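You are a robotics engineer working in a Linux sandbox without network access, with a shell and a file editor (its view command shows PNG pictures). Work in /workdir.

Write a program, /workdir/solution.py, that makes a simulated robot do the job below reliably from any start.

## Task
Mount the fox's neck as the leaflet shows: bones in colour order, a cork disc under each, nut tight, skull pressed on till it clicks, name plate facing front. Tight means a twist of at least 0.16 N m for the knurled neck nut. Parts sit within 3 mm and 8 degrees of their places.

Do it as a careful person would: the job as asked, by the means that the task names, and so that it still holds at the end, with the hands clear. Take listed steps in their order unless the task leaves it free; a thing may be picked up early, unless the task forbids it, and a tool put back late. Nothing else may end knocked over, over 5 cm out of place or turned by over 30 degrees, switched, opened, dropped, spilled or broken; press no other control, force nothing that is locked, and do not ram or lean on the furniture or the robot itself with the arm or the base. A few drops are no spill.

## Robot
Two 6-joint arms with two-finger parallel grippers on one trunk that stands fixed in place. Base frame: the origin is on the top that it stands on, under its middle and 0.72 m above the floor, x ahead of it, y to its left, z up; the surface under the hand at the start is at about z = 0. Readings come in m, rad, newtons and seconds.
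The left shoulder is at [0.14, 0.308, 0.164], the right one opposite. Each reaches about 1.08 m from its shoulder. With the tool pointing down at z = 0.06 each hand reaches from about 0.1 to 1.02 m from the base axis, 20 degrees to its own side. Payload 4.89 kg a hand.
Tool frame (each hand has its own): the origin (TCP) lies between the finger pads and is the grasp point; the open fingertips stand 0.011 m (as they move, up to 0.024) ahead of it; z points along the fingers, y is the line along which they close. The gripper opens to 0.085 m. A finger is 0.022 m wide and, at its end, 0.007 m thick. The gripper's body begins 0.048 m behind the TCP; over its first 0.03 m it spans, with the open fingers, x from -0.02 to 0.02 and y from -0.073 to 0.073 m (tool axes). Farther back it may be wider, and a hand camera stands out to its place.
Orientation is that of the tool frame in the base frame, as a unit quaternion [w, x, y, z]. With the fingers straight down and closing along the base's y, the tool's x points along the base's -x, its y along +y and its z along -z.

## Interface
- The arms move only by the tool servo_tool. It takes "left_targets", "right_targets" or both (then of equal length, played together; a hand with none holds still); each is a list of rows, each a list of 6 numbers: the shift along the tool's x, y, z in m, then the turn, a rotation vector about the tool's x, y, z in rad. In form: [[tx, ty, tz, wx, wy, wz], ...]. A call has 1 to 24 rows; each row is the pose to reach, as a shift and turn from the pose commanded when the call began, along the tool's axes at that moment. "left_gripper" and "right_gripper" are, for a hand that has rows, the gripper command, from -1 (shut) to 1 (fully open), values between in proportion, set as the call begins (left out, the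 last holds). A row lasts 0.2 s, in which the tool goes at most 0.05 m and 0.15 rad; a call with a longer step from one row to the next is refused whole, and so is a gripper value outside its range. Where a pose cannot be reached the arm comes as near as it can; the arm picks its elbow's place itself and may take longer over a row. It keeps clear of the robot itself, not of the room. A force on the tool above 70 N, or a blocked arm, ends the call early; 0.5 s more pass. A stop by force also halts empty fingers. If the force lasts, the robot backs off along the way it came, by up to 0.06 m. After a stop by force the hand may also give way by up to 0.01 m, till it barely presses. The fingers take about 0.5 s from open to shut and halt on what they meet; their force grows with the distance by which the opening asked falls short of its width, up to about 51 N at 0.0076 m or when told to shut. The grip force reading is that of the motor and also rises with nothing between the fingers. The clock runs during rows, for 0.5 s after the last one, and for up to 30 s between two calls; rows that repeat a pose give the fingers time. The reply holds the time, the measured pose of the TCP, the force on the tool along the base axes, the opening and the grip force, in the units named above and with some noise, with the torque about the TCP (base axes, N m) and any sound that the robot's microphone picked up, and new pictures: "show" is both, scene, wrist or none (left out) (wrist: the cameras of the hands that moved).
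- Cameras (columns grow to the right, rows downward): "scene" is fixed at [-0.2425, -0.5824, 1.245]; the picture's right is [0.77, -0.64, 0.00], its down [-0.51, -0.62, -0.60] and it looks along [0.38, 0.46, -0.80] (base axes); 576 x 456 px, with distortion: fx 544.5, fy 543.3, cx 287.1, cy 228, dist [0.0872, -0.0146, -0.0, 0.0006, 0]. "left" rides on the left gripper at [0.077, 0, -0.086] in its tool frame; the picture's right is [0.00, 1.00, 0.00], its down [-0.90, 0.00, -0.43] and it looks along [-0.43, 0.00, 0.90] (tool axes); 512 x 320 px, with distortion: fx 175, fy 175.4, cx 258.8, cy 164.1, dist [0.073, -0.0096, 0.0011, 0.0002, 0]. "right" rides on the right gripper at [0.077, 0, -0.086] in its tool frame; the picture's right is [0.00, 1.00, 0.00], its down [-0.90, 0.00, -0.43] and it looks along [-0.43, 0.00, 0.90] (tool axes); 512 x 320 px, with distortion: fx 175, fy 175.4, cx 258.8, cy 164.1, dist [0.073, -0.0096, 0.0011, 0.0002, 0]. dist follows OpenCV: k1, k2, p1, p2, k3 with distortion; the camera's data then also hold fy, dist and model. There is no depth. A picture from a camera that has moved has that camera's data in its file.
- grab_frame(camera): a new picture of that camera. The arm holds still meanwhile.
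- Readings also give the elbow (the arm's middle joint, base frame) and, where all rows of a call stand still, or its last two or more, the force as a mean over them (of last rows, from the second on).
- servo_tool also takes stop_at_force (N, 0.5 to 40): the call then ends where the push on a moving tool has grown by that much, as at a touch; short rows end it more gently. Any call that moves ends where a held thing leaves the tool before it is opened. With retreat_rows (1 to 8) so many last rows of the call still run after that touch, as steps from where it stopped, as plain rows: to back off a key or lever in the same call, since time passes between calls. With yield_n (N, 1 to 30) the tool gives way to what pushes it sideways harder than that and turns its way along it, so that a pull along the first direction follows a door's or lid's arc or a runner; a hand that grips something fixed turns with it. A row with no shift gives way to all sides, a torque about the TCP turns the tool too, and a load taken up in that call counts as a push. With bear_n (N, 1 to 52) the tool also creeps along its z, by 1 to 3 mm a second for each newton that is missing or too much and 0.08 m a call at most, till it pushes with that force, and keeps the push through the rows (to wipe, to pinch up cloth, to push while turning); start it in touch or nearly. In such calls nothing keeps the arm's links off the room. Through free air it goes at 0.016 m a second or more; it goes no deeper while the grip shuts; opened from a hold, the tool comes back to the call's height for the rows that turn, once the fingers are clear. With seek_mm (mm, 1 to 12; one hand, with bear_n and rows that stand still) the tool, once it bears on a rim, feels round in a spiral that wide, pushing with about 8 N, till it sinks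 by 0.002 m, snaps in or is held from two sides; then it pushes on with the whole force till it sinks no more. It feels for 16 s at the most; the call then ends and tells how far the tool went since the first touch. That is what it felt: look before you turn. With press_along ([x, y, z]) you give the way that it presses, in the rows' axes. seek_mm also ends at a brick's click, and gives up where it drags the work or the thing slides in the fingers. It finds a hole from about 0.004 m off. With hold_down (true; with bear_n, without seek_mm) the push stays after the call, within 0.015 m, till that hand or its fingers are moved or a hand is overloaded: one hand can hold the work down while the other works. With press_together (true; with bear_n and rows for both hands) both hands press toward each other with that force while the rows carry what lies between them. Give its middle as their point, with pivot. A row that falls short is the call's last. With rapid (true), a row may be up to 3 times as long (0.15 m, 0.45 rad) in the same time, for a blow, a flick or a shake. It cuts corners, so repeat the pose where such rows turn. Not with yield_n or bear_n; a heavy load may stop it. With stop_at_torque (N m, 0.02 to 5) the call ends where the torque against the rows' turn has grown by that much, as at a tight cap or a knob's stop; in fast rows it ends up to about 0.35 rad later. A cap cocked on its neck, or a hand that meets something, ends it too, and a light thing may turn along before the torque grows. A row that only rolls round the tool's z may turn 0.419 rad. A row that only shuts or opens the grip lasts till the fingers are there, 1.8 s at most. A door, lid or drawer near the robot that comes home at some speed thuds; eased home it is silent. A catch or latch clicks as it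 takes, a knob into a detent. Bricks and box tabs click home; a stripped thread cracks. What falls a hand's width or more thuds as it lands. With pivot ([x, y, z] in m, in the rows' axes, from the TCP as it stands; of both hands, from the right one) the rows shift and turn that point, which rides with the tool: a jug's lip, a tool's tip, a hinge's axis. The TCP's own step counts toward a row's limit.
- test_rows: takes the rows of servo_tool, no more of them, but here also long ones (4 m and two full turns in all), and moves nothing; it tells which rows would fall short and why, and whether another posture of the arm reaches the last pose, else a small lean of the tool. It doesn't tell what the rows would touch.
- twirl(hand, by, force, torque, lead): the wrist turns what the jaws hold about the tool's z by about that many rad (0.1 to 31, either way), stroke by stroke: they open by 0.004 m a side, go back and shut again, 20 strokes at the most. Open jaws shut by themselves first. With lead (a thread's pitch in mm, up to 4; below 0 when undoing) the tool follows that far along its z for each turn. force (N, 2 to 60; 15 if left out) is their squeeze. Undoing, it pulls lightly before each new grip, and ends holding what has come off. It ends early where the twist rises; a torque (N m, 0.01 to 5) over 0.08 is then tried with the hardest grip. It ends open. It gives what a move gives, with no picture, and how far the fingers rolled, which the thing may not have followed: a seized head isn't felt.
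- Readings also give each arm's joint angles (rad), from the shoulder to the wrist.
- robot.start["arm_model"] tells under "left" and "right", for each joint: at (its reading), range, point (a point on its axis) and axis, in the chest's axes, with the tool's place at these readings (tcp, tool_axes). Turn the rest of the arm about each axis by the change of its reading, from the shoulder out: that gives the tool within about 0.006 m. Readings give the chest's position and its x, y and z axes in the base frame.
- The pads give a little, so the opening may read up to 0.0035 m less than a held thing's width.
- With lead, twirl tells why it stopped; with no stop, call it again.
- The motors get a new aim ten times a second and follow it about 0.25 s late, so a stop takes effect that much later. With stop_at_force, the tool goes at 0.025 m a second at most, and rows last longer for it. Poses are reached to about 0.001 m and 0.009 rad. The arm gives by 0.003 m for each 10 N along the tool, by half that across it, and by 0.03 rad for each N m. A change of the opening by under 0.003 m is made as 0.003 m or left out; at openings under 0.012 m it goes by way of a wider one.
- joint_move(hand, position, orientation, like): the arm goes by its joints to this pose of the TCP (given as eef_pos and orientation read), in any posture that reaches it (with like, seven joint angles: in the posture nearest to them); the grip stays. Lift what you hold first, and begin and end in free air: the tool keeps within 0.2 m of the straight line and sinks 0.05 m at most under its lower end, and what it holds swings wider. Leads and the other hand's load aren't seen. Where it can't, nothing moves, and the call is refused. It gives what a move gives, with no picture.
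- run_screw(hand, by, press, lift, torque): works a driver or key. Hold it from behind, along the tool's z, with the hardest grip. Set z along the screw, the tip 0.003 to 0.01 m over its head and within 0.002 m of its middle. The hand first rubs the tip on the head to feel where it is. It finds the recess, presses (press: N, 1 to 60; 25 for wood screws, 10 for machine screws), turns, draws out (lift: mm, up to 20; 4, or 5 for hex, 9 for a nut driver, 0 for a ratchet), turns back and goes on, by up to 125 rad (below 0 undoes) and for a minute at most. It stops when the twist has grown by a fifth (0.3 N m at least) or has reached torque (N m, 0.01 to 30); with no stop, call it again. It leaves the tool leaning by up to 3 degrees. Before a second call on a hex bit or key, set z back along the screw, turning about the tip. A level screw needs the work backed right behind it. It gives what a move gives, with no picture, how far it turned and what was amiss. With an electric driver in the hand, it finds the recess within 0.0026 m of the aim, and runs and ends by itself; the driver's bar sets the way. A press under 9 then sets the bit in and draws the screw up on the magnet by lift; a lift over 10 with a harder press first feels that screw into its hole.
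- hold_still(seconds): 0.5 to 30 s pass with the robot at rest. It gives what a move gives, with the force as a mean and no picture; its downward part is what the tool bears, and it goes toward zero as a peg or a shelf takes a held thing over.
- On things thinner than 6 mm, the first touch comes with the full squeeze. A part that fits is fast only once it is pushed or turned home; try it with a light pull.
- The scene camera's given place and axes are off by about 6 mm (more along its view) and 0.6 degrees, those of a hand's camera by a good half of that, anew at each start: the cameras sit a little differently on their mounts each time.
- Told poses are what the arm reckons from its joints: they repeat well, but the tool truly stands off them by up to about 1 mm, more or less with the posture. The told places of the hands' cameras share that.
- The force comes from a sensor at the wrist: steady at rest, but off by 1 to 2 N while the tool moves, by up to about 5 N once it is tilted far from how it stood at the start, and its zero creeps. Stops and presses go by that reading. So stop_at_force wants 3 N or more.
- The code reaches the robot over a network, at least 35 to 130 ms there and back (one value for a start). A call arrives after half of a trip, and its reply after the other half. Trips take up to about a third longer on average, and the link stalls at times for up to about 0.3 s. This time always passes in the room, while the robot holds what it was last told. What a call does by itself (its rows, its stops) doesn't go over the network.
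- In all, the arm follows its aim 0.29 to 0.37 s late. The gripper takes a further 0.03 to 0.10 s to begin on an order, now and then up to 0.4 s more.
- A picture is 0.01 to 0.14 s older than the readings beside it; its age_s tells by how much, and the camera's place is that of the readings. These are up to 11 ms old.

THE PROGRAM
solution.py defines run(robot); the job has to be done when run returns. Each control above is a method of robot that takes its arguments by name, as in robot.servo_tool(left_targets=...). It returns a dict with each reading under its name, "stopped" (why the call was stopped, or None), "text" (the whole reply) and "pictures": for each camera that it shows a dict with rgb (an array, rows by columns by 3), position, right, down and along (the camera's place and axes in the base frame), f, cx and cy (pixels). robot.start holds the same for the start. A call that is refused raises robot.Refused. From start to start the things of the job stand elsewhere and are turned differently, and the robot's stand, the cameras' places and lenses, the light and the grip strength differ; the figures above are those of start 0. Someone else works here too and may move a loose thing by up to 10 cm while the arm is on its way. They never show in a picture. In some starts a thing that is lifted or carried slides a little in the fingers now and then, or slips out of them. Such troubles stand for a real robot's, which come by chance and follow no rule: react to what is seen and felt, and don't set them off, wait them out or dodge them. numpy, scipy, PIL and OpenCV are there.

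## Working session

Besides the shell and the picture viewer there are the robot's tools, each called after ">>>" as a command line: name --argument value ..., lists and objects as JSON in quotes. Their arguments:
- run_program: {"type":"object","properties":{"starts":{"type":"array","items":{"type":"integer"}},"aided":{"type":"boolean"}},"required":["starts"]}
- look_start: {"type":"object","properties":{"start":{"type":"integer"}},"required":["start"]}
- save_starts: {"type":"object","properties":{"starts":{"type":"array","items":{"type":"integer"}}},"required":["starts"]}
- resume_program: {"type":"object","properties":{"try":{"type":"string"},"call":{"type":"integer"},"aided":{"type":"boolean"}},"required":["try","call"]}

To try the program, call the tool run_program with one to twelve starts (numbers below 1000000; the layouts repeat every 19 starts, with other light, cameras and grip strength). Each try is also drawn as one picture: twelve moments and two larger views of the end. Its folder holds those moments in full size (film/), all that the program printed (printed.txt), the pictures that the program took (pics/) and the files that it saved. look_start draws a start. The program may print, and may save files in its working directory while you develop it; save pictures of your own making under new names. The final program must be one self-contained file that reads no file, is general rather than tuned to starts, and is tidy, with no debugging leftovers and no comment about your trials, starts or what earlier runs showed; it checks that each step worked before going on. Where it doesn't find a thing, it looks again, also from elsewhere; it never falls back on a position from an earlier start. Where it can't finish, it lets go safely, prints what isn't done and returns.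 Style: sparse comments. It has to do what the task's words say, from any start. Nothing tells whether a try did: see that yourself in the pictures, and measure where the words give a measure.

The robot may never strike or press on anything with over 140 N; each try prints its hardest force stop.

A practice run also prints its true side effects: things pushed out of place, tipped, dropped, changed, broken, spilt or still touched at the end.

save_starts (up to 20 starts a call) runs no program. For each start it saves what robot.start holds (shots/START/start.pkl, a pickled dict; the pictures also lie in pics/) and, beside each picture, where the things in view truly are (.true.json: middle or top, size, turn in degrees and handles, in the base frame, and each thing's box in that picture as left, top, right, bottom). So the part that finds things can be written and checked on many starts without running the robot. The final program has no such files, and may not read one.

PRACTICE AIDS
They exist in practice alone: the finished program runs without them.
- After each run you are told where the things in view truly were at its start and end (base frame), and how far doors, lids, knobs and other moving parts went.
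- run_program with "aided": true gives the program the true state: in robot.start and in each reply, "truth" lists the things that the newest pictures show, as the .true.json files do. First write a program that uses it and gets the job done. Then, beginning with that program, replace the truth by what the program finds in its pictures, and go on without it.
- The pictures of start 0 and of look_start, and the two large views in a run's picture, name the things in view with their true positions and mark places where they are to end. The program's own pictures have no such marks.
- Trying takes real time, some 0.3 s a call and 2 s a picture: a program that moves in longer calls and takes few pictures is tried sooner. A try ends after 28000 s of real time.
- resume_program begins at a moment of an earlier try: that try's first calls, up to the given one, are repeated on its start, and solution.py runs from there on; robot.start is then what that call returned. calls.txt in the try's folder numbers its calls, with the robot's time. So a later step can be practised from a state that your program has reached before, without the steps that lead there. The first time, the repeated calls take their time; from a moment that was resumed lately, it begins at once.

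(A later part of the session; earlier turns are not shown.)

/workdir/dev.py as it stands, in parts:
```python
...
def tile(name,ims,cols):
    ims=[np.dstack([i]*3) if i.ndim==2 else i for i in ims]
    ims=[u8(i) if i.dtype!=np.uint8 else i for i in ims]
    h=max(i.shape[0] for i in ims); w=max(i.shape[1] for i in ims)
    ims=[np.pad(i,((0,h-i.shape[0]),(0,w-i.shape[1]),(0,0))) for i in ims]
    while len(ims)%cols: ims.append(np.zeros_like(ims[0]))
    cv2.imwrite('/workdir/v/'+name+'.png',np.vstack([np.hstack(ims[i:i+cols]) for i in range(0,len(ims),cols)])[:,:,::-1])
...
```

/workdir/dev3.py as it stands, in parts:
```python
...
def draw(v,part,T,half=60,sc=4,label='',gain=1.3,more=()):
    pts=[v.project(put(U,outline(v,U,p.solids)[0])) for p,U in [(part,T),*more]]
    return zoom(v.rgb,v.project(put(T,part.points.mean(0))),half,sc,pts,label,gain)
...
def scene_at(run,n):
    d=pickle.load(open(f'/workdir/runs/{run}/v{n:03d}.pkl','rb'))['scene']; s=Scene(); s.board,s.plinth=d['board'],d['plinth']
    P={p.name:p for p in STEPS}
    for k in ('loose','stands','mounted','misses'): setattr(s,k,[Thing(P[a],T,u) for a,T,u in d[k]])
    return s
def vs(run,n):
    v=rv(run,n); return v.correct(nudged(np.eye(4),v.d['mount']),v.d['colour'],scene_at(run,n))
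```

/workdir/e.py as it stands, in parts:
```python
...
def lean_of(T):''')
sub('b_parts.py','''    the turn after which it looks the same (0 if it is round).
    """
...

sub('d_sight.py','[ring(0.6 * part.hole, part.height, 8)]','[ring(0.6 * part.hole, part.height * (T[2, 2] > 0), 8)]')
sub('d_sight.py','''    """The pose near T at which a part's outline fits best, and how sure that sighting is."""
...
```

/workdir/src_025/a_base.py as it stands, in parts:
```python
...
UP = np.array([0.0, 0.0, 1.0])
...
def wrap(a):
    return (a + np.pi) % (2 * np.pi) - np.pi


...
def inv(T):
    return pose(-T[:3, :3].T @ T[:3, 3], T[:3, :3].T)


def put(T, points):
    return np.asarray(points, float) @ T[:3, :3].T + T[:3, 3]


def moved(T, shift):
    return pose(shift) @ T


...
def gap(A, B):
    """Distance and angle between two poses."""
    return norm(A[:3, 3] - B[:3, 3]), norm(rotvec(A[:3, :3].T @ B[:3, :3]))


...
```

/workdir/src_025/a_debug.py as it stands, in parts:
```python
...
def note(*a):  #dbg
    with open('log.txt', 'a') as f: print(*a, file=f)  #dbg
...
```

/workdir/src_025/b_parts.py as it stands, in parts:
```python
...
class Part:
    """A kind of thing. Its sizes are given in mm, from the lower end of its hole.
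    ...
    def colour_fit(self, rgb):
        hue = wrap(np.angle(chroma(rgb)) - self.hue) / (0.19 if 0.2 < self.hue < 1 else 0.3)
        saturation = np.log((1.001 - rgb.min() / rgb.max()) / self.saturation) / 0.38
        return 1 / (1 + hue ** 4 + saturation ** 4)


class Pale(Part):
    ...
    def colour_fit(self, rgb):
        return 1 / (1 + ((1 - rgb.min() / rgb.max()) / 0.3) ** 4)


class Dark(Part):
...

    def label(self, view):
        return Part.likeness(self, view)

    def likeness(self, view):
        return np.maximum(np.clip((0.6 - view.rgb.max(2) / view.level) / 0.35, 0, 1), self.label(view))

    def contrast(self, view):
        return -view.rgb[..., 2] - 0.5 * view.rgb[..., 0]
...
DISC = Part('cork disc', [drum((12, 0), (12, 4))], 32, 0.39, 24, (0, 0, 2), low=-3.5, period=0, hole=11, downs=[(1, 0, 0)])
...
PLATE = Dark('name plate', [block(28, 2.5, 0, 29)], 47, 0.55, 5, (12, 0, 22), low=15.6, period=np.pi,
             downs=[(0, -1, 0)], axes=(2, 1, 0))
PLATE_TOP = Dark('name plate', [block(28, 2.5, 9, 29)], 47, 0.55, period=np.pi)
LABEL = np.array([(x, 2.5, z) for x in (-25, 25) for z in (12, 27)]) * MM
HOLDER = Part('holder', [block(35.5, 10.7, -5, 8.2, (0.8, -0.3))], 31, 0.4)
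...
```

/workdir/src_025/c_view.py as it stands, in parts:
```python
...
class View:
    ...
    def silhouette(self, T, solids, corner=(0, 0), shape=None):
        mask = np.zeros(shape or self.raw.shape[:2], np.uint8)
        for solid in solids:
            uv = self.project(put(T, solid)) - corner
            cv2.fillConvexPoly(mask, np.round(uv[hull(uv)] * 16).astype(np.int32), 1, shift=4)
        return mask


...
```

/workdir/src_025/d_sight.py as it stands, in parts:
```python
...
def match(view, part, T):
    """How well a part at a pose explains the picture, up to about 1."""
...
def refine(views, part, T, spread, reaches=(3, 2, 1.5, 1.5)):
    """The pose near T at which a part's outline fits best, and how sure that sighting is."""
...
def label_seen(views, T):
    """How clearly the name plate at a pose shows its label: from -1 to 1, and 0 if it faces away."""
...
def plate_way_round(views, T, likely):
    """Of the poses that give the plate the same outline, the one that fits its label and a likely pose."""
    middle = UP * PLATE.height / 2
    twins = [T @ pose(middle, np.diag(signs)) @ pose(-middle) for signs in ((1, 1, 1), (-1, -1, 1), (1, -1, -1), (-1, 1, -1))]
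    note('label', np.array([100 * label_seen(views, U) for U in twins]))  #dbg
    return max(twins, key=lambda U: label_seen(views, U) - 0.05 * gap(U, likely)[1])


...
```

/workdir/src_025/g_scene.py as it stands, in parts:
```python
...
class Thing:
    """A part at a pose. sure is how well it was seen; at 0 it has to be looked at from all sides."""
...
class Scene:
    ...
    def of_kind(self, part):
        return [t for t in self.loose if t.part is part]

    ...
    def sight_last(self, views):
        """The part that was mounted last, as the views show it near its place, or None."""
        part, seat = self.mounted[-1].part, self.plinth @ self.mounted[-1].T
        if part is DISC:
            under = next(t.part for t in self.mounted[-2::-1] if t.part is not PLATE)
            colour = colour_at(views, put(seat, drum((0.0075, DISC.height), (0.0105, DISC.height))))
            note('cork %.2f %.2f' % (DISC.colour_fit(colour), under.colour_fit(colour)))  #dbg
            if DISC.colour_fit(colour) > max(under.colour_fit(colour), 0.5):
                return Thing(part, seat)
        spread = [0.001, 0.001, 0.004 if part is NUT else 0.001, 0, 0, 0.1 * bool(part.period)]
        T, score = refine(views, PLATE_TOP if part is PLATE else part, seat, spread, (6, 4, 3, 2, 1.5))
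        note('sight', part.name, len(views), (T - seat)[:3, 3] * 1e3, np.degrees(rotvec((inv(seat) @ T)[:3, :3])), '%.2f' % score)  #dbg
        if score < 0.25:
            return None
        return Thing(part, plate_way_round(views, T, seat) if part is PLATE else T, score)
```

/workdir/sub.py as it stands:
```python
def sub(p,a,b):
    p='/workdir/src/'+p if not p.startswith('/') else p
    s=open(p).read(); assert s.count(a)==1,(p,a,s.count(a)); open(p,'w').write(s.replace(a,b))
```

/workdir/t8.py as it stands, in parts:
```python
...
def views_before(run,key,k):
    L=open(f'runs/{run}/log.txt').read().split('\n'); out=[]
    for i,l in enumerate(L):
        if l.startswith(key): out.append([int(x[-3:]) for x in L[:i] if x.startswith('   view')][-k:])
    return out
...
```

```bash
cd /workdir && cat src/f_arm.py; cat scen1.py; cat chk.sh; cat dev3.py; cat t8.py | head -40
```

```text
# Moving one arm.

OPEN = 0.085
JOINT_STEP = np.radians(0.1)
CAMERA = np.array([0.076, 0.0, -0.086])


def camera_at(point, yaw, tilt):
    return pose(point, hand_axes(yaw, tilt)) @ pose(-CAMERA)


class Arm:
    def __init__(self, cell, side):
        self.cell, self.side = cell, side
        chest = pose(cell.reply['chest position'], np.array(cell.reply['chest axes']).T)
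        self.linkage = Linkage(cell.reply['arm_model'][side], chest)
        self.aim, self.opening = self.pose, OPEN
        self.mount, self.board_colour = np.zeros(6), np.full(3, 0.4)
        self.part = self.grasp = self.in_hand = self.plinth = None

    def reading(self, name):
        return np.array(self.cell.reply[f'{self.side}_{name}'], float)

    @property
    def pose(self):
        q = self.reading('orientation')
        return pose(self.reading('eef_pos'), Rotation.from_quat(np.roll(q, -1)).as_matrix())

    @property
    def joints(self):
        return self.reading('joint angles')[self.linkage.real]

    @property
    def force(self):
        return self.reading('contact_force')

    @property
    def twist(self):
        return self.reading('wrist_torque')[2]

    @property
    def part_pose(self):
        return self.pose @ self.in_hand

    def corrected(self, view):
        return view.correct(nudged(np.eye(4), self.mount), self.board_colour, self.cell.scene)

    def look(self):
        frame = self.cell.robot.grab_frame(camera=self.side)
        keep_view(self, frame)  #dbg
        return self.corrected(View(frame['pictures'][self.side], self.pose, float(self.reading('gripper_width'))))

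    def send(self, poses, opening=None, **options):
        """One call of servo_tool. Returns why it was stopped, if it was."""
        steps = [inv(self.aim) @ T for T in poses]
        options[self.side + '_targets'] = [np.r_[T[:3, 3], rotvec(T[:3, :3])].tolist() for T in steps]
        if opening is not None:
            self.opening = float(np.clip(opening, 0, OPEN))
            options[self.side + '_gripper'] = 2 * self.opening / OPEN - 1
        reply = self.cell.reply = self.cell.robot.servo_tool(**options)
        self.cell.clicked |= any(line.startswith('heard') and 'snap' in line for line in reply['text'].split('\n'))
        if "on the row's line" in reply['text']:
            way = poses[-1][:3, 3] - self.aim[:3, 3]
            self.aim = blend(self.aim, poses[-1], (self.pose - self.aim)[:3, 3] @ way / max(way @ way, 1e-9))
        else:
            self.aim = self.pose if reply['stopped'] or 'bear_n' in options else poses[-1]
        trace(self, poses, options)  #dbg
        if self.part and not self.has_part():
            part, self.part = self.part, None
            self.cell.scene.note_slip(part, self.part_pose)
            raise Trouble('it slipped out of the fingers')
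        return reply['stopped']

    def has_part(self):
        return 'left the tool' not in self.cell.reply['text'] and self.reading('gripper_width') > self.opening + 0.0015

    def follow(self, poses, opening=None, step=0.04, **options):
        """Goes through poses by straight lines; returns why it was stopped, if it was."""
        rows = []
        for A, B in zip([self.aim] + poses, poses):
            distance, turn = gap(A, B)
            count = int(max(distance / step, turn / 0.125)) + 1
            rows += [blend(A, B, (i + 1) / count) for i in range(count)]
        rows.append(rows[-1])
        while rows:
            far = [gap(self.aim, T)[1] > 1.8 for T in rows[:24]] + [True]
            count = max(far.index(True), 1)
            stopped = self.send(rows[:count], opening, **options)
            if stopped:
                return stopped
            rows, opening = rows[count:], None
        return None

    def try_move(self, poses, opening=None, step=0.04):
        """A move through free air; returns whether the arm got there."""
        if self.follow(poses, opening, step):
            raise Trouble(f'the {self.side} arm met something')
        distance, turn = gap(self.pose, poses[-1])
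        arrived = distance < 0.012 and turn < 0.06
        close = distance < 0.002 and turn < 0.012
        self.aim = blend(self.aim, self.pose, 0.35) if close else self.pose
        if arrived and not close:
            self.follow(poses[-1:])
        if not arrived: note('SHORT', distance * 1e3, turn, self.joints)  #dbg
        return arrived

    def move(self, *poses, opening=None, step=0.04):
        if not self.try_move(list(poses), opening, step):
            raise Trouble(f'the {self.side} arm did not get where it should')

    def feel(self, shift, force, step=0.005):
        """A slow straight move that ends at a touch; returns whether it touched."""
        return bool(self.follow([moved(self.aim, shift)], step=max(step, norm(shift) / 22), stop_at_force=force))

    def seek(self, force, radius):
        """Bears down with the held part and feels round for the place where it sinks."""
        self.send([self.aim] * 3, bear_n=force, seek_mm=radius / MM)

    def grip(self, opening):
        self.send([self.aim] * 3, opening)

    def twirl(self, turns, torque):
        """Turns what lies between the fingers along its thread; returns whether it grew tight."""
        self.cell.reply = self.cell.robot.twirl(hand=self.side, by=2 * np.pi * turns, force=15, torque=torque,
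                                                lead=np.sign(turns) * THREAD_PITCH / MM)
        self.aim = self.pose
        note('twirl', self.pose[:3, 3] * 1e3, self.cell.reply.get('fingers rolled'), self.cell.reply['stopped'])  #dbg
        return bool(self.cell.reply['stopped'])

    def withdraw(self):
        """Backs the fingers away from what is between them."""
        self.move(self.aim @ pose((0, 0, -0.02)), self.aim @ pose((0, 0, -0.06)), step=0.02)

    def release(self):
        self.part = None
        self.grip(max(self.opening, self.grasp.opening))
        self.withdraw()

    def settle(self, part_pose):
        """Brings the held part to a pose more exactly, by whole steps of the joints' encoders."""
        choices = np.array(list(itertools.product((0, 1, -1, 2, -2), repeat=6)))
        weights = 1 / np.array([0.00015, 0.00015, 0.001, 0.005, 0.005, 0.008])
        for _ in range(3):
            now = self.part_pose
            error = np.r_[part_pose[:3, 3] - now[:3, 3], rotvec(part_pose[:3, :3] @ now[:3, :3].T)]
            note('settle', error * 1e3)  #dbg
            if norm(error[:2]) < 0.0003 and np.abs(error * weights)[2:].max() < 2:
                break
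            J = self.linkage.jacobian(self.joints, now[:3, 3]) * JOINT_STEP
            steps = choices + np.round(np.linalg.solve(J, error))
            best = steps[np.argmin(norm((steps @ J.T - error) * weights) ** 2 + 0.3 * np.count_nonzero(steps, 1))]
            q = self.joints
            change = inv(self.linkage.forward(q)) @ self.linkage.forward(q + best * JOINT_STEP)
            self.follow([self.aim @ change])

    def balls(self, opening=None):
        balls = hand_balls(self.opening if opening is None else opening)
        return np.r_[balls, carried(self.in_hand, part_balls(self.part))] if self.part else balls

    def measurer(self, without=()):
        """A function that tells how much room the arm has at some joint angles."""
        other = next(arm for arm in self.cell.arms if arm is not self)
        other_balls = np.concatenate(other.linkage.balls(other.joints, other.balls()))
        boxes = self.cell.scene.obstacles(without)
        return lambda q, balls: -1 if q is None else self.linkage.room(q, balls, boxes, other_balls)

    def route(self, goal, opening=None):
        """Poses that lead to a goal as directly as the things around allow, or None."""
        room, balls = self.measurer(), self.balls(max(self.opening, opening or 0))
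        first, last = self.joints, self.linkage.inverse(goal)
        at_first, at_last = room(first, balls), room(last, balls)
        if at_last < 0.001:
            return None

        def free(q, margin=0.007):
            away = norm(q - first)
            least = min(margin, max(min(at_first, at_last) - 0.002, 0), at_first - 0.002 + 0.03 * away)
            return room(q, balls) >= least and (away < 0.15 or self.linkage.keeps_posture(q))

        def upright(T, height, margin=0.007):
            """Joint angles at the top of a free upright line over a pose, or None."""
            line = [self.linkage.inverse(moved(T, UP * rise)) for rise in np.linspace(0, max(height - T[2, 3], 0), 6)]
            return line[-1] if all(q is not None and free(q, margin) for q in line[1:]) else None

        clear = self.aim[2, 3] + 0.03 * (at_first < 0)
        for margin, height in itertools.product((0.02, 0.007), (0, 0.15, 0.22, 0.3, 0.36, 0.44)):
            corners = upright(self.aim, max(height, clear), margin), upright(goal, height, margin)
            if all(q is not None for q in corners) and all(free(q, margin) for q in sweep(*corners[::-1])):
                return self.strides(corners) + [goal]
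        top = upright(self.aim, clear)
        corners = detour(first if top is None else top, last, free)
        note('detour', corners and len(corners), goal[:3, 3] * 1e3)  #dbg
        return corners and self.strides(corners) + [goal]

    def strides(self, corners):
        """Tool poses along straight sweeps of the joints, each about one row from the last."""
        route = []
        for a, b in zip(corners, corners[1:]):
            poses = [self.linkage.forward(q) for q in sweep(a, b)]
            ends = np.cumsum([0] + [max(d / 0.039, t / 0.12) for d, t in map(gap, poses, poses[1:])])
            shares = np.interp(np.linspace(0, ends[-1], int(ends[-1] * 1.05) + 2), ends, np.linspace(0, 1, len(ends)))
            route += [self.linkage.forward(a + share * (b - a)) for share in shares]
        return route

    def try_travel(self, goal, opening=None):
        route = self.route(goal, opening)
        return bool(route) and self.try_move(route, opening)

    def travel(self, goal, opening=None):
        if not self.try_travel(goal, opening):
            raise Trouble(f'the {self.side} arm finds no free way')


RNG = np.random.default_rng(5)
def keep_only(J, parts):
    order = list(parts); rest = list(STEPS)
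    for p in order: rest.remove(p)
    STEPS[:] = order + rest
def one_disc(J):
    other = copy.copy(DISC); STANDS[other] = STANDS[DISC]
    for t in J.scene.of_kind(DISC): t.part = other
    first = STEPS.index(DISC)
    STEPS[:] = [other if p is DISC and i != first else p for i, p in enumerate(STEPS)]
def get(J, part):
    for _ in range(4):
        if not J.attempt(part.name, J.pick, part): return True
        J.attempt('recover', J.recover)
    note('GAVE UP', part.name); return False
def drops(J, part, shares):
    arm = J.arm_for(part)
    for share in shares:
        if not get(J, part): return False
        if part is DISC and STEPS.count(DISC) > 1: one_disc(J)
        yaw = {PLATE: np.pi / 2, SKULL: np.pi / 2, NUT: np.pi}.get(part, J.rod_yaw(arm) - np.pi)
        goal = arm.plinth @ (moved(J.scene.seat(PLATE), (-0.03, 0, 0.031)) if part is PLATE else moved(J.over_rod(yaw), UP * 0.03))
        def fall():
            route = arm.route(goal @ inv(arm.in_hand)); rows = []
            for A, B in zip([arm.aim] + route, route):
                n = int(max(gap(A, B)[0] / 0.02, gap(A, B)[1] / 0.1)) + 1
                rows += [blend(A, B, (i + 1) / n) for i in range(n)]
            k = int(share * len(rows))
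            if k: arm.move(*rows[:k])
            note('DROP', part.name, share, arm.part_pose[:3, 3] * 1e3)
            arm.follow(rows[k:k + 3], opening=min(arm.grasp.width + 0.012, OPEN))
        J.attempt('drop', fall)
        J.attempt('recover', J.recover)
    return True
def side_looks(J):
    J.park(J.right)
    for yaw, tilt in ((0.3, 1.5), (1.2, 1.5), (0.3, 1.3)):
        if J.left.try_travel(J.scene.plinth @ flat(*ROD_FOOT, yaw) @ camera_at((0.2, 0, 0.3), 0, tilt), OPEN): J.left.look()
def steps(J, a, b):
    for n in range(a, b):
        if not J.persist(n): note('NOT DONE', n); return False
    return True
def run(robot):
    J = Job(robot); p = np.round(robot.start['right_eef_pos'], 3)
    table = {0: (0.561, 0.007, 0.314), 1: (0.473, 0.04, 0.272), 2: (0.465, 0.093, 0.26), 3: (0.47, 0.068, 0.263), 4: (0.467, 0.088, 0.331), 5: (0.383, 0.062, 0.291), 6: (0.465, 0.093, 0.282), 7: (0.474, 0.028, 0.29), 8: (0.561, 0.01, 0.304), 9: (0.467, 0.087, 0.354), 10: (0.386, 0.036, 0.357), 11: (0.475, 0.024, 0.288)}
    n = min(table, key=lambda k: norm(p - table[k])); note('SCENARIO', n)
    if n in (7, 11): return J.run()
    if n == 10:
        steps(J, 0, 14); J.attempt('survey', J.prepare); steps(J, 14, 20); side_looks(J); return [J.park(a) for a in J.arms]
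    J.prepare(); J.prepare = lambda: note('PREPARE SKIPPED')
    if n == 4: keep_only(J, [SKULL]); steps(J, 0, 1); side_looks(J); drops(J, NUT, (0, 0.2, 0.5)) and get(J, NUT)
    if n in (6, 8): keep_only(J, [SKULL]); drops(J, SKULL, (0, 0) if n == 6 else (0.25, 0.4)) and steps(J, 0, 1); side_looks(J)
    if n == 0: drops(J, COLLAR, (0, 0.2, 0.4, 0.6)) and steps(J, 0, 1)
    if n in (1, 9): keep_only(J, [PLATE]); drops(J, PLATE, (0, 0.3, 0) if n == 1 else (0.5, 0, 0.6)) and steps(J, 0, 1)
    if n == 2: keep_only(J, [COLLAR, DISC, BONES[0]]); steps(J, 0, 1); drops(J, DISC, (0, 0.2, 0.4, 0.6)) and steps(J, 1, 3)
    if n == 3: drops(J, NUT, (0, 0.1, 0.3, 0.6)) and get(J, NUT)
    if n == 5:
        for b, s in ((0, (0.15, 0.4)), (2, (0.25, 0.6)), (7, (0.1, 0.3))):
            drops(J, BONES[b], s) and get(J, BONES[b]); J.attempt('recover', J.recover)
    J.attempt('recover', J.recover)
    for a in J.arms: J.attempt('park', J.park, a)
#!/bin/bash
for r in runs/$1_start*; do f=$r/log.txt
echo "${r##*start}: snap $(grep -c 'heard.*snap' $f) thud $(grep -c 'heard.*thud' $f) crack $(grep -c 'crack' $f) short $(grep -c SHORT $f) ready $(grep -c 'lay ready' $f) | $(grep '^twist' $f | cut -d' ' -f2- | tr '\n' '>') $(grep '^touch' $f | cut -d' ' -f2 | tr '\n' ' ')| click $(grep 'heard.*snap' $f | sed -e 's/.*\([PT]\) \[.*F \[\([^]]*\)\].*/\1 \2/' | awk '{print $1,$NF}') | $(grep TROUBLE $f | cut -c9-50 | uniq | head -4 | tr '\n' ';')"
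done
from dev import *
def rv(run,n):
    d=pickle.load(open(f'/workdir/runs/{run}/v{n:03d}.pkl','rb')); h=d['hand']; l=d['last']
    T=pose(l[h+'_eef_pos'],Rotation.from_quat(np.roll(l[h+'_orientation'],-1)).as_matrix())
    v=View(d['pic'],T,l[h+'_gripper_width']).correct(nudged(np.eye(4),d['mount']),d['colour']); v.d=d; return v
def draw(v,part,T,half=60,sc=4,label='',gain=1.3,more=()):
    pts=[v.project(put(U,outline(v,U,p.solids)[0])) for p,U in [(part,T),*more]]
    return zoom(v.rgb,v.project(put(T,part.points.mean(0))),half,sc,pts,label,gain)
def state(run,n=0):
    d=pickle.load(open(f'/workdir/runs/{run}/state{n:02d}.pkl','rb')); s=Scene(); s.board,s.plinth=d['board'],d['plinth']; s.d=d
    P={p.name:p for p in STEPS}
    for k in ('loose','stands','mounted'): setattr(s,k,[Thing(P[a],T) for a,T in d[k]])
    return s
def rvs(run,n,s,tint=True):
    v=rv(run,n); a=s.d['arms'][v.d['hand']=='right']
    return v.correct(nudged(np.eye(4),a['mount']),a['board_colour'],s if tint else None)
def scene_at(run,n):
    d=pickle.load(open(f'/workdir/runs/{run}/v{n:03d}.pkl','rb'))['scene']; s=Scene(); s.board,s.plinth=d['board'],d['plinth']
    P={p.name:p for p in STEPS}
    for k in ('loose','stands','mounted','misses'): setattr(s,k,[Thing(P[a],T,u) for a,T,u in d[k]])
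    return s
def vs(run,n):
    v=rv(run,n); return v.correct(nudged(np.eye(4),v.d['mount']),v.d['colour'],scene_at(run,n))
from dev3 import *
import re
def views_before(run,key,k):
    L=open(f'runs/{run}/log.txt').read().split('\n'); out=[]
    for i,l in enumerate(L):
        if l.startswith(key): out.append([int(x[-3:]) for x in L[:i] if x.startswith('   view')][-k:])
    return out
if __name__=='__main__':
  ims=[]
  for run in ('017_start4','017_start6','017_start8','017_start11'):
    ns=views_before(run,'take skull',3)[0]; V=[vs(run,n) for n in ns]; T0=flat(.43,.14,.012,np.pi/2)
    T,sc=refine(V,SKULL,T0,[0.003, 0.003, 0.002, 0.1, 0.1, 0.1], (6, 4, 3, 2, 1.5))
    print(run,T[:3,3]*1e3,np.degrees(rotvec(T0[:3,:3].T@T[:3,:3])),'%.2f'%sc)
    v=V[1]; m=cv2.erode(v.silhouette(T,SKULL.solids[:3])&v.free,np.ones((3,3)))>0
    print('   sat',np.percentile(v.saturation[m],[5,25,50,75,95]),'hue',np.degrees(np.percentile(v.hue[m],[5,25,50,75,95])),'bright',np.percentile(v.rgb.min(2)[m]/v.level,[5,25,50,75,95]))
    ims+=[v.rgb,np.clip(.5+3*v.warmth/(v.rgb.max(2)+.02),0,1)]
    n=views_before(run,'in hand skull',1)
    if n:
        v=vs(run,n[0][0]); P=v.tool@v.d['in_hand']; T,sc=refine([v],SKULL,P,[0.003, 0.0007, 0.002, 0.02, 0.05, 0.04],(6, 4, 2.5, 1.5, 1.5)); D=inv(P)@T
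        print('   in hand',(put(D,SKULL.grip)-SKULL.grip)*1e3,np.degrees(rotvec(D[:3,:3])),'%.2f'%sc)
  for n in (14,16): v=vs('017_start8',n); ims+=[v.rgb,np.clip(.5+3*v.warmth/(v.rgb.max(2)+.02),0,1)]
  tile('c',[cv2.resize(i,None,fx=.75,fy=.75,interpolation=cv2.INTER_AREA) for i in ims],4)
```

```bash
cd /workdir && for r in runs/025_start*; do echo "${r##*start}: $(grep -E '^(label|sight name|measured closely|in hand name|seated name)' $r/log.txt | head -6 | tr '\n' '|')"; done | cut -c1-330; cat dev.py | head -40
```

```text
31: label [ 81.2 -65.8 -60.4  70.8]|measured closely 0.52|in hand name plate [-0.8  0.1 -0.1] [ 0.  -0.4  0.4] 0.85|seated name plate [0.7 0.5 0.1]|sight name plate 3 [ 3.  -0.5 -3.1] [0.  0.  0.4] 0.46|label [86.2 -7.1 47.2 60.7]|
32: label [ 71.4 -46.8 -41.9  57.1]|measured closely 0.48|in hand name plate [-0.5 -0.  -0.5] [ 0.  -0.8 -0. ] 0.54|seated name plate [ 0.5  0.9 -0.2]|sight name plate 3 [ 0.7  1.  -0.7] [0.  0.  0.6] 0.33|label [ 31.7 -62.3 -12.5  31.6]|
33: label [ 80.6 -53.2 -54.7  73.2]|measured closely 0.52|in hand name plate [-0.2 -0.1 -0.5] [ 0.1 -0.7 -0.2] 0.75|seated name plate [0.2 0.8 0.1]|sight name plate 3 [ 3.2  0.  -3.5] [0.  0.  0.4] 0.41|label [94.3 -6.3 49.7 75.5]|
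34: label [ 84.7 -68.  -62.3  72. ]|measured closely 0.52|in hand name plate [-0.9  0.  -0.5] [ 0.  -0.6  0. ] 0.82|seated name plate [ 0.7  0.7 -0.1]|sight name plate 3 [ 0.9  0.9 -0.6] [0.  0.  0.3] 0.35|label [ 94.2 -71.7 -21.4  66.4]|
35: label [ 81.6 -58.2 -53.4  77.5]|measured closely 0.48|in hand name plate [-0.5  0.1 -0.7] [ 0.2 -1.   0.2] 0.78|seated name plate [-0.2  0.8 -0.1]|sight name plate 3 [ 0.5  1.1 -1.5] [0.  0.  0.3] 0.31|label [ 93.4 -49.7  32.7  54.1]|
36: label [ 84.3 -48.3 -30.9  65.8]|measured closely 0.52|in hand name plate [-0.7 -0.2 -0.7] [ 0.  -1.  -0.6] 0.78|seated name plate [ 0.3  0.6 -0.1]|sight name plate 3 [ 0.6 -0.1 -1. ] [ 0.   0.  -0.3] 0.31|label [ 94.9 -52.8  -9.1  79. ]|
37: label [ 81.5 -68.8 -58.5  81.3]|measured closely 0.45|in hand name plate [-0.5  0.1 -0.6] [-0.  -0.7  0.5] 0.76|seated name plate [0.1 0.1 0.1]|sight name plate 3 [ 1.3  0.3 -1.7] [ 0.   0.  -4.9] 0.37|label [ 75.  -28.2  35.4  57.8]|
38: label [ 68.8 -66.6 -66.2  72. ]|measured closely 0.49|in hand name plate [-0.   0.2 -0.7] [ 0.  -0.8  0.5] 0.65|seated name plate [-0.2  1.8  0.3]|sight name plate 3 [ 2.2  1.  -1.5] [ 0.   0.  -5.6] 0.34|label [ 72.  -40.9  21.7  77.3]|
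39: label [ 81.2 -60.9 -54.   79.4]|measured closely 0.51|in hand name plate [-1.   0.  -0.6] [ 0.  -0.8  0.1] 0.76|seated name plate [ 0.2  0.6 -0. ]|sight name plate 3 [ 0.4  0.4 -1.4] [ 0.   0.  -0.9] 0.35|label [ 94.5 -47.3  13.7  64.6]|
40: label [ 82.2 -42.6 -38.1  48.7]|measured closely 0.52|in hand name plate [-0.8  0.1 -0.4] [ 0.  -0.6  0.6] 0.86|seated name plate [-0.1  0.8 -0.5]|sight name plate 3 [ 2.9  0.2 -3.6] [0.  0.  1.1] 0.43|label [81.1 -6.9 50.  38.9]|
41: label [ 82.4 -72.1 -64.6  72.4]|measured closely 0.51|in hand name plate [-1.1  0.  -0.7] [ 0.1 -1.   0.1] 0.84|seated name plate [-0.   0.5 -0. ]|sight name plate 3 [ 2.8  0.1 -3.6] [ 0.   0.  -0.3] 0.43|label [95.  19.4 49.8 57.9]|
42: label [ 82.6 -78.9 -73.7  69.1]|measured closely 0.50|in hand name plate [-1.1  0.2 -0.4] [ 0.1 -0.7  0.3] 0.79|seated name plate [ 0.2  0.3 -0.2]|sight name plate 3 [-0.1  0.7 -0.9] [ 0.  0. -0.] 0.34|label [ 95.1 -82.3 -19.1  45.2]|
import glob,pickle,os
def source(): return ''.join(open(f).read() for f in sorted(glob.glob('/workdir/src/*.py')))
exec(compile(source(),'src','exec'))
np.set_printoptions(precision=2,suppress=True,linewidth=200)
RUNS={s:f'/workdir/runs/012_start{s}' for s in (0,2,4,6,7,9,14)}; RUNS[8]='/workdir/runs/011_start8'
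def load(s,name):
    f=(RUNS[s] if s in RUNS else s)+'/'+name+'.pkl'
    return pickle.load(open(f,'rb')) if os.path.exists(f) else None
def u8(im): return np.clip(im*255,0,255).astype(np.uint8)
def tile(name,ims,cols):
    ims=[np.dstack([i]*3) if i.ndim==2 else i for i in ims]
    ims=[u8(i) if i.dtype!=np.uint8 else i for i in ims]
    h=max(i.shape[0] for i in ims); w=max(i.shape[1] for i in ims)
    ims=[np.pad(i,((0,h-i.shape[0]),(0,w-i.shape[1]),(0,0))) for i in ims]
    while len(ims)%cols: ims.append(np.zeros_like(ims[0]))
    cv2.imwrite('/workdir/v/'+name+'.png',np.vstack([np.hstack(ims[i:i+cols]) for i in range(0,len(ims),cols)])[:,:,::-1])
def zoom(img,centre,half,sc,pts=(),label='',gain=1):
    hx,hy=(half,half) if np.isscalar(half) else half
    M=np.array([[sc,0,(hx-centre[0])*sc],[0,sc,(hy-centre[1])*sc]],float)
    im=u8(cv2.warpAffine(img,M,(int(2*hx*sc),int(2*hy*sc)),flags=cv2.INTER_CUBIC)*gain)
    if im.ndim==2: im=np.dstack([im]*3)
    im=np.ascontiguousarray(im)
    for k,p in enumerate(pts):
        for q in np.array(p).reshape(-1,2)@M[:,:2].T+M[:,2]:
            if abs(q).max()<1e4: cv2.circle(im,(int(q[0]*16),int(q[1]*16)),12,[(0,255,255),(255,255,0),(255,0,255),(255,255,255)][k%4],-1,cv2.LINE_AA,4)
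    cv2.putText(im,label,(3,12),0,0.42,(255,255,0),1)
    return im
```

```bash
cd /workdir && cat > t18.py <<'E'
from t8 import *
ims=[]
for s in (31,32,35,38):
    run=f'025_start{s}'; ns=views_before(run,'sight name plate',3)[0]
    for n in ns:
        v=vs(run,n); sc=scene_at(run,n); seat=sc.plinth@sc.mounted[-1].T
        print(s,n,v.d['hand'],put(inv(seat),v.T[:3,3])*1e3,'match %.2f'%match(v,PLATE_TOP,seat),'label %.2f'%label_seen([v],seat))
        ims.append(draw(v,PLATE_TOP,seat,40,4,f'{s} {n}'))
tile('c',ims,6)
E
python3 t18.py | head -30
```

```text
31 20 left [102.65 -60.63 146.26] match 0.20 label 0.00
31 21 left [ -0.41 119.88 146.25] match 0.39 label 0.88
31 22 left [-64.76 -37.78 175.  ] match 0.00 label 0.00
32 20 left [106.18 -64.48 151.89] match 0.14 label 0.00
32 21 left [  1.57 124.1  152.19] match 0.34 label 0.33
32 22 left [-67.87 -36.66 182.69] match -0.10 label 0.00
35 20 left [108.18 -62.3  149.52] match 0.15 label 0.00
35 21 left [ -0.42 124.55 149.32] match 0.40 label 0.92
35 22 left [-67.52 -40.96 180.35] match -0.02 label 0.00
38 20 left [105.76 -60.92 153.39] match 0.11 label 0.00
38 21 left [  0.56 122.58 152.69] match 0.34 label 0.81
38 22 left [-65.14 -38.07 182.92] match 0.02 label 0.00
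```

View /workdir/v/c.png

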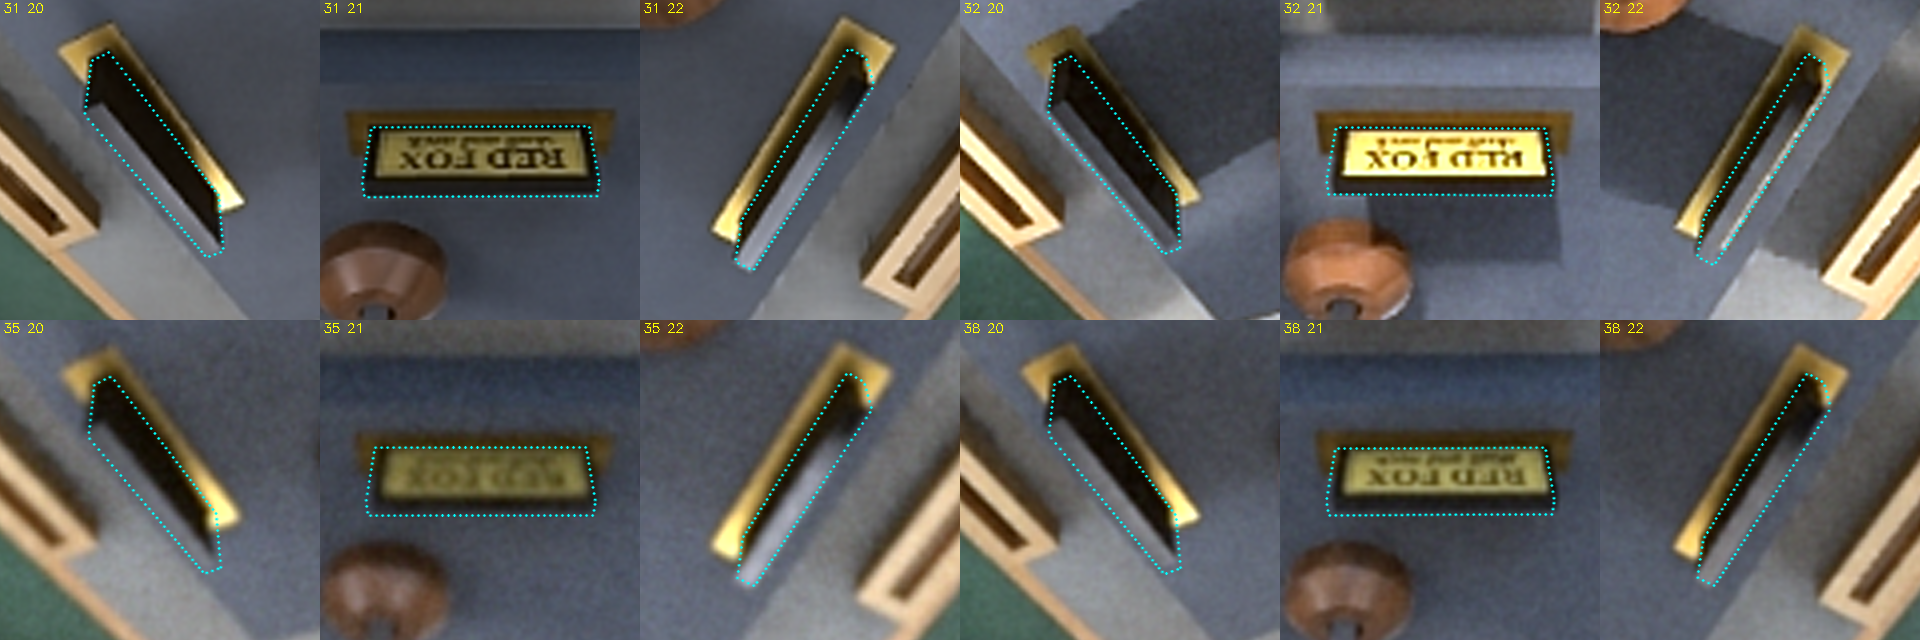

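```bash
cd /workdir && cat sub.py scen_lib.py scen2.py; grep -n -A22 '^twirl' runs/025_start31/log.txt | cut -c1-220 | head -40; grep -n twirl runs/025_start31/calls.txt | cut -c1-200
```

```text
def sub(p,a,b):
    p='/workdir/src/'+p if not p.startswith('/') else p
    s=open(p).read(); assert s.count(a)==1,(p,a,s.count(a)); open(p,'w').write(s.replace(a,b))


class Proxy:
    def __init__(self, robot, n):
        self.robot = robot
        self.start = dict(pickle.load(open(f'/workdir/shots/{n}/start.pkl', 'rb')), **{k: v for k, v in robot.start.items() if k != 'arm_model'})
    def __getattr__(self, k): return getattr(self.robot, k)
def restore(robot, n, path):
    J = Job(Proxy(robot, n)); d = pickle.load(open('/workdir/runs/' + path, 'rb')); s = J.scene
    s.board, s.plinth = d['board'], d['plinth']; P = {p.name: p for p in STEPS}
    for k in ('loose', 'stands', 'mounted'): setattr(s, k, [Thing(P[a], T) for a, T in d[k]])
    for a, x in zip(J.arms, d['arms']): a.mount, a.board_colour, a.plinth = x['mount'], x['board_colour'], x['plinth']
    return J
def side_view(J):
    for x, y, z, yaw, tilt in [(x, 0.03, z, yaw, t) for t, z in ((1.5, 0.27), (1.35, 0.29), (1.2, 0.32), (1.0, 0.36)) for x in (0.15, 0.13, 0.18) for yaw in (0, -0.3, -0.6)]:
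        if J.right.try_travel(J.scene.plinth @ flat(*ROD_FOOT) @ camera_at((x, y, z), yaw, tilt), OPEN):
            note('side', x, y, z, yaw, tilt); return True
def tq(arm): note('      torque', arm.reading('wrist_torque') * 1e3, 'grip', arm.reading('grip_force'))
def run(robot):
    J = restore(robot, 6, '017_start6/state00.pkl'); L, R = J.arms; s = J.scene
    s.loose = [t for t in s.loose if t.part is not SKULL]
    seat = L.plinth @ s.seat(SKULL)
    L.opening = 0.035; L.grasp = mounting_grasp(SKULL, 0, 0); L.in_hand = inv(L.pose) @ moved(seat, UP * 0.0022); L.part = SKULL
    J.attempt('snap', J.snap, L, R, seat); R.look(); L.look()
    J.attempt("recover", J.recover); [J.attempt("park", J.park, a) for a in J.arms]
638:twirl [300.4  79.7 247.1] 12.566 None
639-1010.0 r 3 T [300.4  79.7 247.1] e [0. 0. 0.] F [0.4 0.  0.2] w 35.7
640-1011.1 r 2 T [300.3  79.8 249. ] e [-0.1  0.2  0. ] F [ 0.2 -0.4  1.1] w 35.7
641:twirl [300.4  79.6 246.7] 12.566 None
642-1064.4 r 3 T [300.4  79.6 246.6] e [ 0.   0.  -0.1] F [ 0.3 -1.2  0.5] w 35.7
643-1065.6 r 2 T [300.7  79.6 248.5] e [ 0.3 -0.  -0.5] F [ 0.3  0.  -0.1] w 35.7
644:twirl [300.8  79.1 246.7] 11.781 the twist at the wrist rose to the torque asked for
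645-1126.6 r 3 T [300.8  79.1 246.7] e [0. 0. 0.] F [ 0.7 -0.8  0.4] w 35.7
646-1128.2 r 3 T [300.8  79.1 246.8] e [0.  0.  0.1] F [ 0.6 -0.7  0.6] w 24.8
647-twist 0.010 0.000
648-1129.6 r 24 T [300.8  79.1 246.8] e [0.  0.  0.1] F [ 0.7 -0.4  0. ] w 24.8 0.19 stopped in row 4 (right hand): the torque grew by the amount asked; the commanded pose is now the measured one
649-twist -0.060
650-1131.2 r 3 T [300.8  79.1 246.8] e [0. 0. 0.] F [ 0.7 -0.6 -0.4] w 36.0
651-1132.5 r 3 T [300.8  79.1 246.8] e [0. 0. 0.] F [ 0.8 -0.7 -0.2] w 36.0
652-1134.5 r 6 T [301.   78.6 306.7] e [-0.4 -0.2 -0.1] F [-0.1 -0.5  0.9] w 36.0
653-1138.1 r 13 T [300.5  79.9 291.7] e [0.1 0.3 0.2] F [ 0.5 -1.   1. ] w 12.9
654-1140.3 r 7 T [300.5  80.  266.6] e [0.1 0.3 0.1] F [-0.1 -0.1  0.8] w 12.9 4
655-1143.1 r 15 T [300.6  80.1 256. ] e [0.2 0.4 9.5] F [ 0.1 -0.3  1.8] w 12.9 4 stopped in row 11 (right hand): the force on the tool changed by as much as was asked; the commanded pose now lies on the row's line, as f
656-touch -0.5
657-1145.1 r 6 T [300.3  79.8 315.5] e [-0.3  0.1 -0.5] F [ 0.3 -1.4 -0.3] w 12.9
658-STEP 19 skull
659-1149.5 r 18 T [ 351.1 -359.6  301. ] e [1.1 0.4 1. ] F [ 2.4 -2.8  2.7] w 12.9
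660-1154.6 l 19 T [430.7 141.  111.7] e [ 0.   0.  -0.3] F [ 1.  -0.3 -0.1] w 85.1
661-   view v074
662-1156.6 l 5 T [480.4 140.6 121.5] e [-0.3 -0.3 -0.4] F [ 1.2 -0.3  1. ] w 85.1
663-   view v075
664-1158.8 l 6 T [380.5 141.4 122.3] e [-0.2  0.3  0.4] F [ 1.6 -0.3  0.2] w 85.1
665-   view v076
666-1160.7 l 5 T [430.8 140.9 111.5] e [ 0.1 -0.1 -0.4] F [ 1.2 -0.5  0.2] w 85.1
459:459 1008.6 s twirl
462:462 1063.0 s twirl
465:465 1125.2 s twirl
```

```bash
cd /workdir && python3 - <<'E'
from sub import sub
sub('b_parts.py','''    def label(self, view):
        return Part.likeness(self, view)

    def likeness(self, view):
        return np.maximum(np.clip((0.6 - view.rgb.max(2) / view.level) / 0.35, 0, 1), self.label(view))
''','''    def label(self, view):
        glare = view.raw[..., :2].min(2) > 0.93
        return np.maximum(super().likeness(view), glare)

    def likeness(self, view):
        return np.maximum(super().likeness(view), np.clip((0.6 - view.rgb.max(2) / view.level) / 0.35, 0, 1))
''')
sub('d_sight.py','- 0.05 * gap(U, likely)[1])','- 0.12 * gap(U, likely)[1])')
sub('g_scene.py','''        if part is DISC:
            under =''','''        if part is PLATE: note('label at seat %.2f' % label_seen(views, seat))  #dbg
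        if part is PLATE and label_seen(views, seat) > 0.2:
            return Thing(part, seat)
        if part is DISC:
            under =''')
sub('g_scene.py','max(under.colour_fit(colour), 0.5)','max(under.colour_fit(colour), 0.15)')
E
cat > t18.py <<'E'
from t8 import *
import builtins
for s in range(31,43):
    run=f'025_start{s}'; ns=views_before(run,'sight name plate',3)[0]
    V=[vs(run,n) for n in ns]; sc=scene_at(run,ns[0]); seat=sc.plinth@sc.mounted[-1].T
    # empty slot views
    es=views_before(run,'slot',2)[0]; E=[vs(run,n) for n in es]
    print(s,'seat %.2f'%label_seen(V,seat),'raised 9mm %.2f'%label_seen(V,moved(seat,-UP*.009)),'empty %.2f'%label_seen(E,seat), [ (put(inv(seat),v.T[:3,3])*1e3).round() for v in E])
E
python3 t18.py | head -30; grep -h '^cork' runs/025_start*/log.txt | sort -k2 -n | awk '{print $2,$3}' | head -14 | tr '\n' '|'; ls shots | tr '\n' ' '
```

```text
31 seat 0.88 raised 9mm 0.62 empty -0.44 [array([ 87.,   2., 180.]), array([ 87.,  51., 181.])]
32 seat 0.35 raised 9mm 0.31 empty -0.58 [array([ 90.,  -2., 188.]), array([ 90.,  47., 188.])]
33 seat 0.94 raised 9mm 0.78 empty -0.40 [array([ 89.,   1., 187.]), array([ 89.,  51., 187.])]
34 seat 0.93 raised 9mm 0.65 empty -0.46 [array([ 88.,   1., 188.]), array([ 89.,  50., 188.])]
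35 seat 0.92 raised 9mm 0.74 empty -0.18 [array([ 92.,   1., 186.]), array([ 91.,  52., 186.])]
36 seat 0.95 raised 9mm 0.81 empty -0.31 [array([ 88.,   1., 185.]), array([ 88.,  51., 185.])]
37 seat 0.75 raised 9mm 0.70 empty -0.23 [array([ 87.,   4., 187.]), array([ 87.,  54., 187.])]
38 seat 0.81 raised 9mm 0.85 empty -0.38 [array([ 88.,  -0., 189.]), array([ 88.,  50., 189.])]
39 seat 0.95 raised 9mm 0.87 empty -0.34 [array([ 88.,   1., 192.]), array([ 88.,  50., 192.])]
40 seat 0.67 raised 9mm 0.52 empty -0.49 [array([ 92.,   4., 184.]), array([ 92.,  53., 184.])]
41 seat 0.88 raised 9mm 0.76 empty -0.28 [array([ 83.,   2., 179.]), array([ 83.,  52., 179.])]
42 seat 0.95 raised 9mm 0.67 empty -0.40 [array([ 89.,  -3., 183.]), array([ 89.,  46., 183.])]
0.33 0.00|0.44 0.00|0.73 0.00|0.75 0.00|0.84 0.00|0.85 0.03|0.88 0.00|0.88 0.00|0.89 0.00|0.90 0.00|0.90 0.00|0.90 0.10|0.91 0.09|0.91 0.13|0 1 10 11 12 13 14 15 16 17 18 2 3 4 5 6 7 8 9 
```

```bash
cd /workdir && cat > t19.py <<'E'
from t8 import *
for s in (32,40,35):
    run=f'025_start{s}'; ns=views_before(run,'sight name plate',3)[0]
    v=vs(run,ns[1]); sc=scene_at(run,ns[0]); seat=sc.plinth@sc.mounted[-1].T
    m=v.silhouette(seat,[LABEL])>0
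    print(s,np.percentile(v.raw[m],[10,25,50,75,90],axis=0).T, 'level',v.level,'hue',np.degrees(np.percentile(v.hue[m],[10,25,50,75,90])),'sat',np.percentile(v.saturation[m],[10,25,50,75,90]), v.d['colour'])
E
python3 t19.py | head -30
```

```text
32 [[0.49 0.73 0.96 1.   1.  ]
 [0.29 0.52 0.75 0.85 0.9 ]
 [0.   0.16 0.34 0.41 0.5 ]] level 0.356203556060791 hue [46.2  48.53 53.1  59.   65.27] sat [0.35 0.41 0.48 0.6  0.7 ] [0.42 0.36 0.29]
40 [[0.09 0.19 0.26 0.32 0.35]
 [0.06 0.15 0.22 0.27 0.3 ]
 [0.   0.04 0.11 0.15 0.17]] level 0.3780040740966797 hue [46.77 48.91 50.6  52.   53.02] sat [0.38 0.42 0.46 0.55 0.61] [0.42 0.38 0.33]
35 [[0.3  0.32 0.35 0.38 0.41]
 [0.25 0.26 0.29 0.32 0.35]
 [0.1  0.12 0.14 0.15 0.17]] level 0.4669344127178192 hue [50.1  50.96 52.   53.   53.76] sat [0.41 0.44 0.47 0.5  0.52] [0.53 0.47 0.4 ]
```

```bash
cd /workdir && python3 - <<'E'
from sub import sub
sub('b_parts.py','''        glare = view.raw[..., :2].min(2) > 0.93
        return np.maximum(super().likeness(view), glare)
''','''        hue = np.clip(3 - np.abs(wrap(view.hue - self.hue - 0.1)) / 0.15, 0, 1)
        return hue * np.clip(view.saturation / 0.12 - 1.5, 0, 1) * np.clip(view.rgb.max(2) / view.level / 0.15 - 1.3, 0, 1)
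''')
E
python3 t18.py | cut -c1-50 | head -30
cat > t19.py <<'E'
from t8 import *
import builtins
note=lambda *a: print('   ',*a)
import dev
dev.note=note
for s in range(31,43):
    run=f'025_start{s}'; ns=views_before(run,'measured closely',3)[0]
    V=[vs(run,n) for n in ns]; sc=scene_at(run,ns[-1]); T=sc.of_kind(PLATE)[0].T
    T,score=refine(V,HOLDER,T,[0.003, 0.003, 0, 0, 0, 0.03], (4, 3, 2, 1.5))
    plate_way_round(V,T,T)
E
python3 t19.py | head -30
```

```text
31 seat 0.90 raised 9mm 0.75 empty -0.41 [array([ 
32 seat 0.93 raised 9mm 0.86 empty -0.54 [array([ 
33 seat 0.95 raised 9mm 0.87 empty -0.26 [array([ 
34 seat 0.93 raised 9mm 0.76 empty -0.35 [array([ 
35 seat 0.94 raised 9mm 0.85 empty 0.05 [array([ 9
36 seat 0.95 raised 9mm 0.90 empty -0.17 [array([ 
37 seat 0.95 raised 9mm 0.81 empty 0.00 [array([ 8
38 seat 0.93 raised 9mm 0.93 empty -0.23 [array([ 
39 seat 0.95 raised 9mm 0.94 empty -0.23 [array([ 
40 seat 0.70 raised 9mm 0.62 empty -0.43 [array([ 
41 seat 0.89 raised 9mm 0.82 empty -0.21 [array([ 
42 seat 0.95 raised 9mm 0.76 empty -0.23 [array([ 
    label [84.65 44.63 49.99 83.4 ]
    label [83.9  52.05 56.84 83.38]
    label [83.02 15.25 19.28 84.17]
    label [ 85.47 -13.34   8.01  84.36]
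    label [84.14 15.63 43.36 85.68]
    label [85.07 37.03 66.9  84.05]
    label [ 85.9  -16.15  17.5   86.24]
    label [82.41 10.16 18.53 83.82]
    label [82.42 35.   52.83 84.21]
    label [84.47 26.1  35.79 63.7 ]
    label [84.08  4.13 14.36 86.19]
    label [84.35 -2.34 20.81 84.35]
```

```bash
cd /workdir && python3 - <<'E'
from sub import sub
sub('b_parts.py','''        hue = np.clip(3 - np.abs(wrap(view.hue - self.hue - 0.1)) / 0.15, 0, 1)
        return hue * np.clip(view.saturation / 0.12 - 1.5, 0, 1) * np.clip(view.rgb.max(2) / view.level / 0.15 - 1.3, 0, 1)
''','''        glaring = (view.raw[..., 0] > 0.9) & (np.abs(view.hue - 1.1) < 0.3)
        return np.maximum(super().likeness(view), glaring)
''')
E
python3 t18.py | cut -c1-50 | head -30; python3 t19.py | head -30
```

```text
31 seat 0.88 raised 9mm 0.62 empty -0.44 [array([ 
32 seat 0.92 raised 9mm 0.38 empty -0.58 [array([ 
33 seat 0.94 raised 9mm 0.78 empty -0.40 [array([ 
34 seat 0.93 raised 9mm 0.65 empty -0.46 [array([ 
35 seat 0.92 raised 9mm 0.74 empty -0.18 [array([ 
36 seat 0.95 raised 9mm 0.81 empty -0.31 [array([ 
37 seat 0.75 raised 9mm 0.70 empty -0.23 [array([ 
38 seat 0.81 raised 9mm 0.85 empty -0.38 [array([ 
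39 seat 0.95 raised 9mm 0.87 empty -0.34 [array([ 
40 seat 0.67 raised 9mm 0.52 empty -0.49 [array([ 
41 seat 0.88 raised 9mm 0.76 empty -0.28 [array([ 
42 seat 0.95 raised 9mm 0.67 empty -0.40 [array([ 
    label [ 81.2  -65.79 -60.44  70.77]
    label [ 77.14 -46.84 -41.92  59.26]
    label [ 80.62 -53.24 -54.65  73.18]
    label [ 84.7  -67.96 -62.33  72.04]
    label [ 81.63 -58.19 -53.38  77.55]
    label [ 84.32 -48.27 -30.94  65.79]
    label [ 81.5  -68.82 -58.46  81.27]
    label [ 68.84 -66.55 -66.24  71.96]
    label [ 81.23 -60.94 -53.96  79.44]
    label [ 82.23 -42.55 -38.12  48.67]
    label [ 82.43 -72.12 -64.64  72.39]
    label [ 82.62 -78.88 -73.69  69.06]
```

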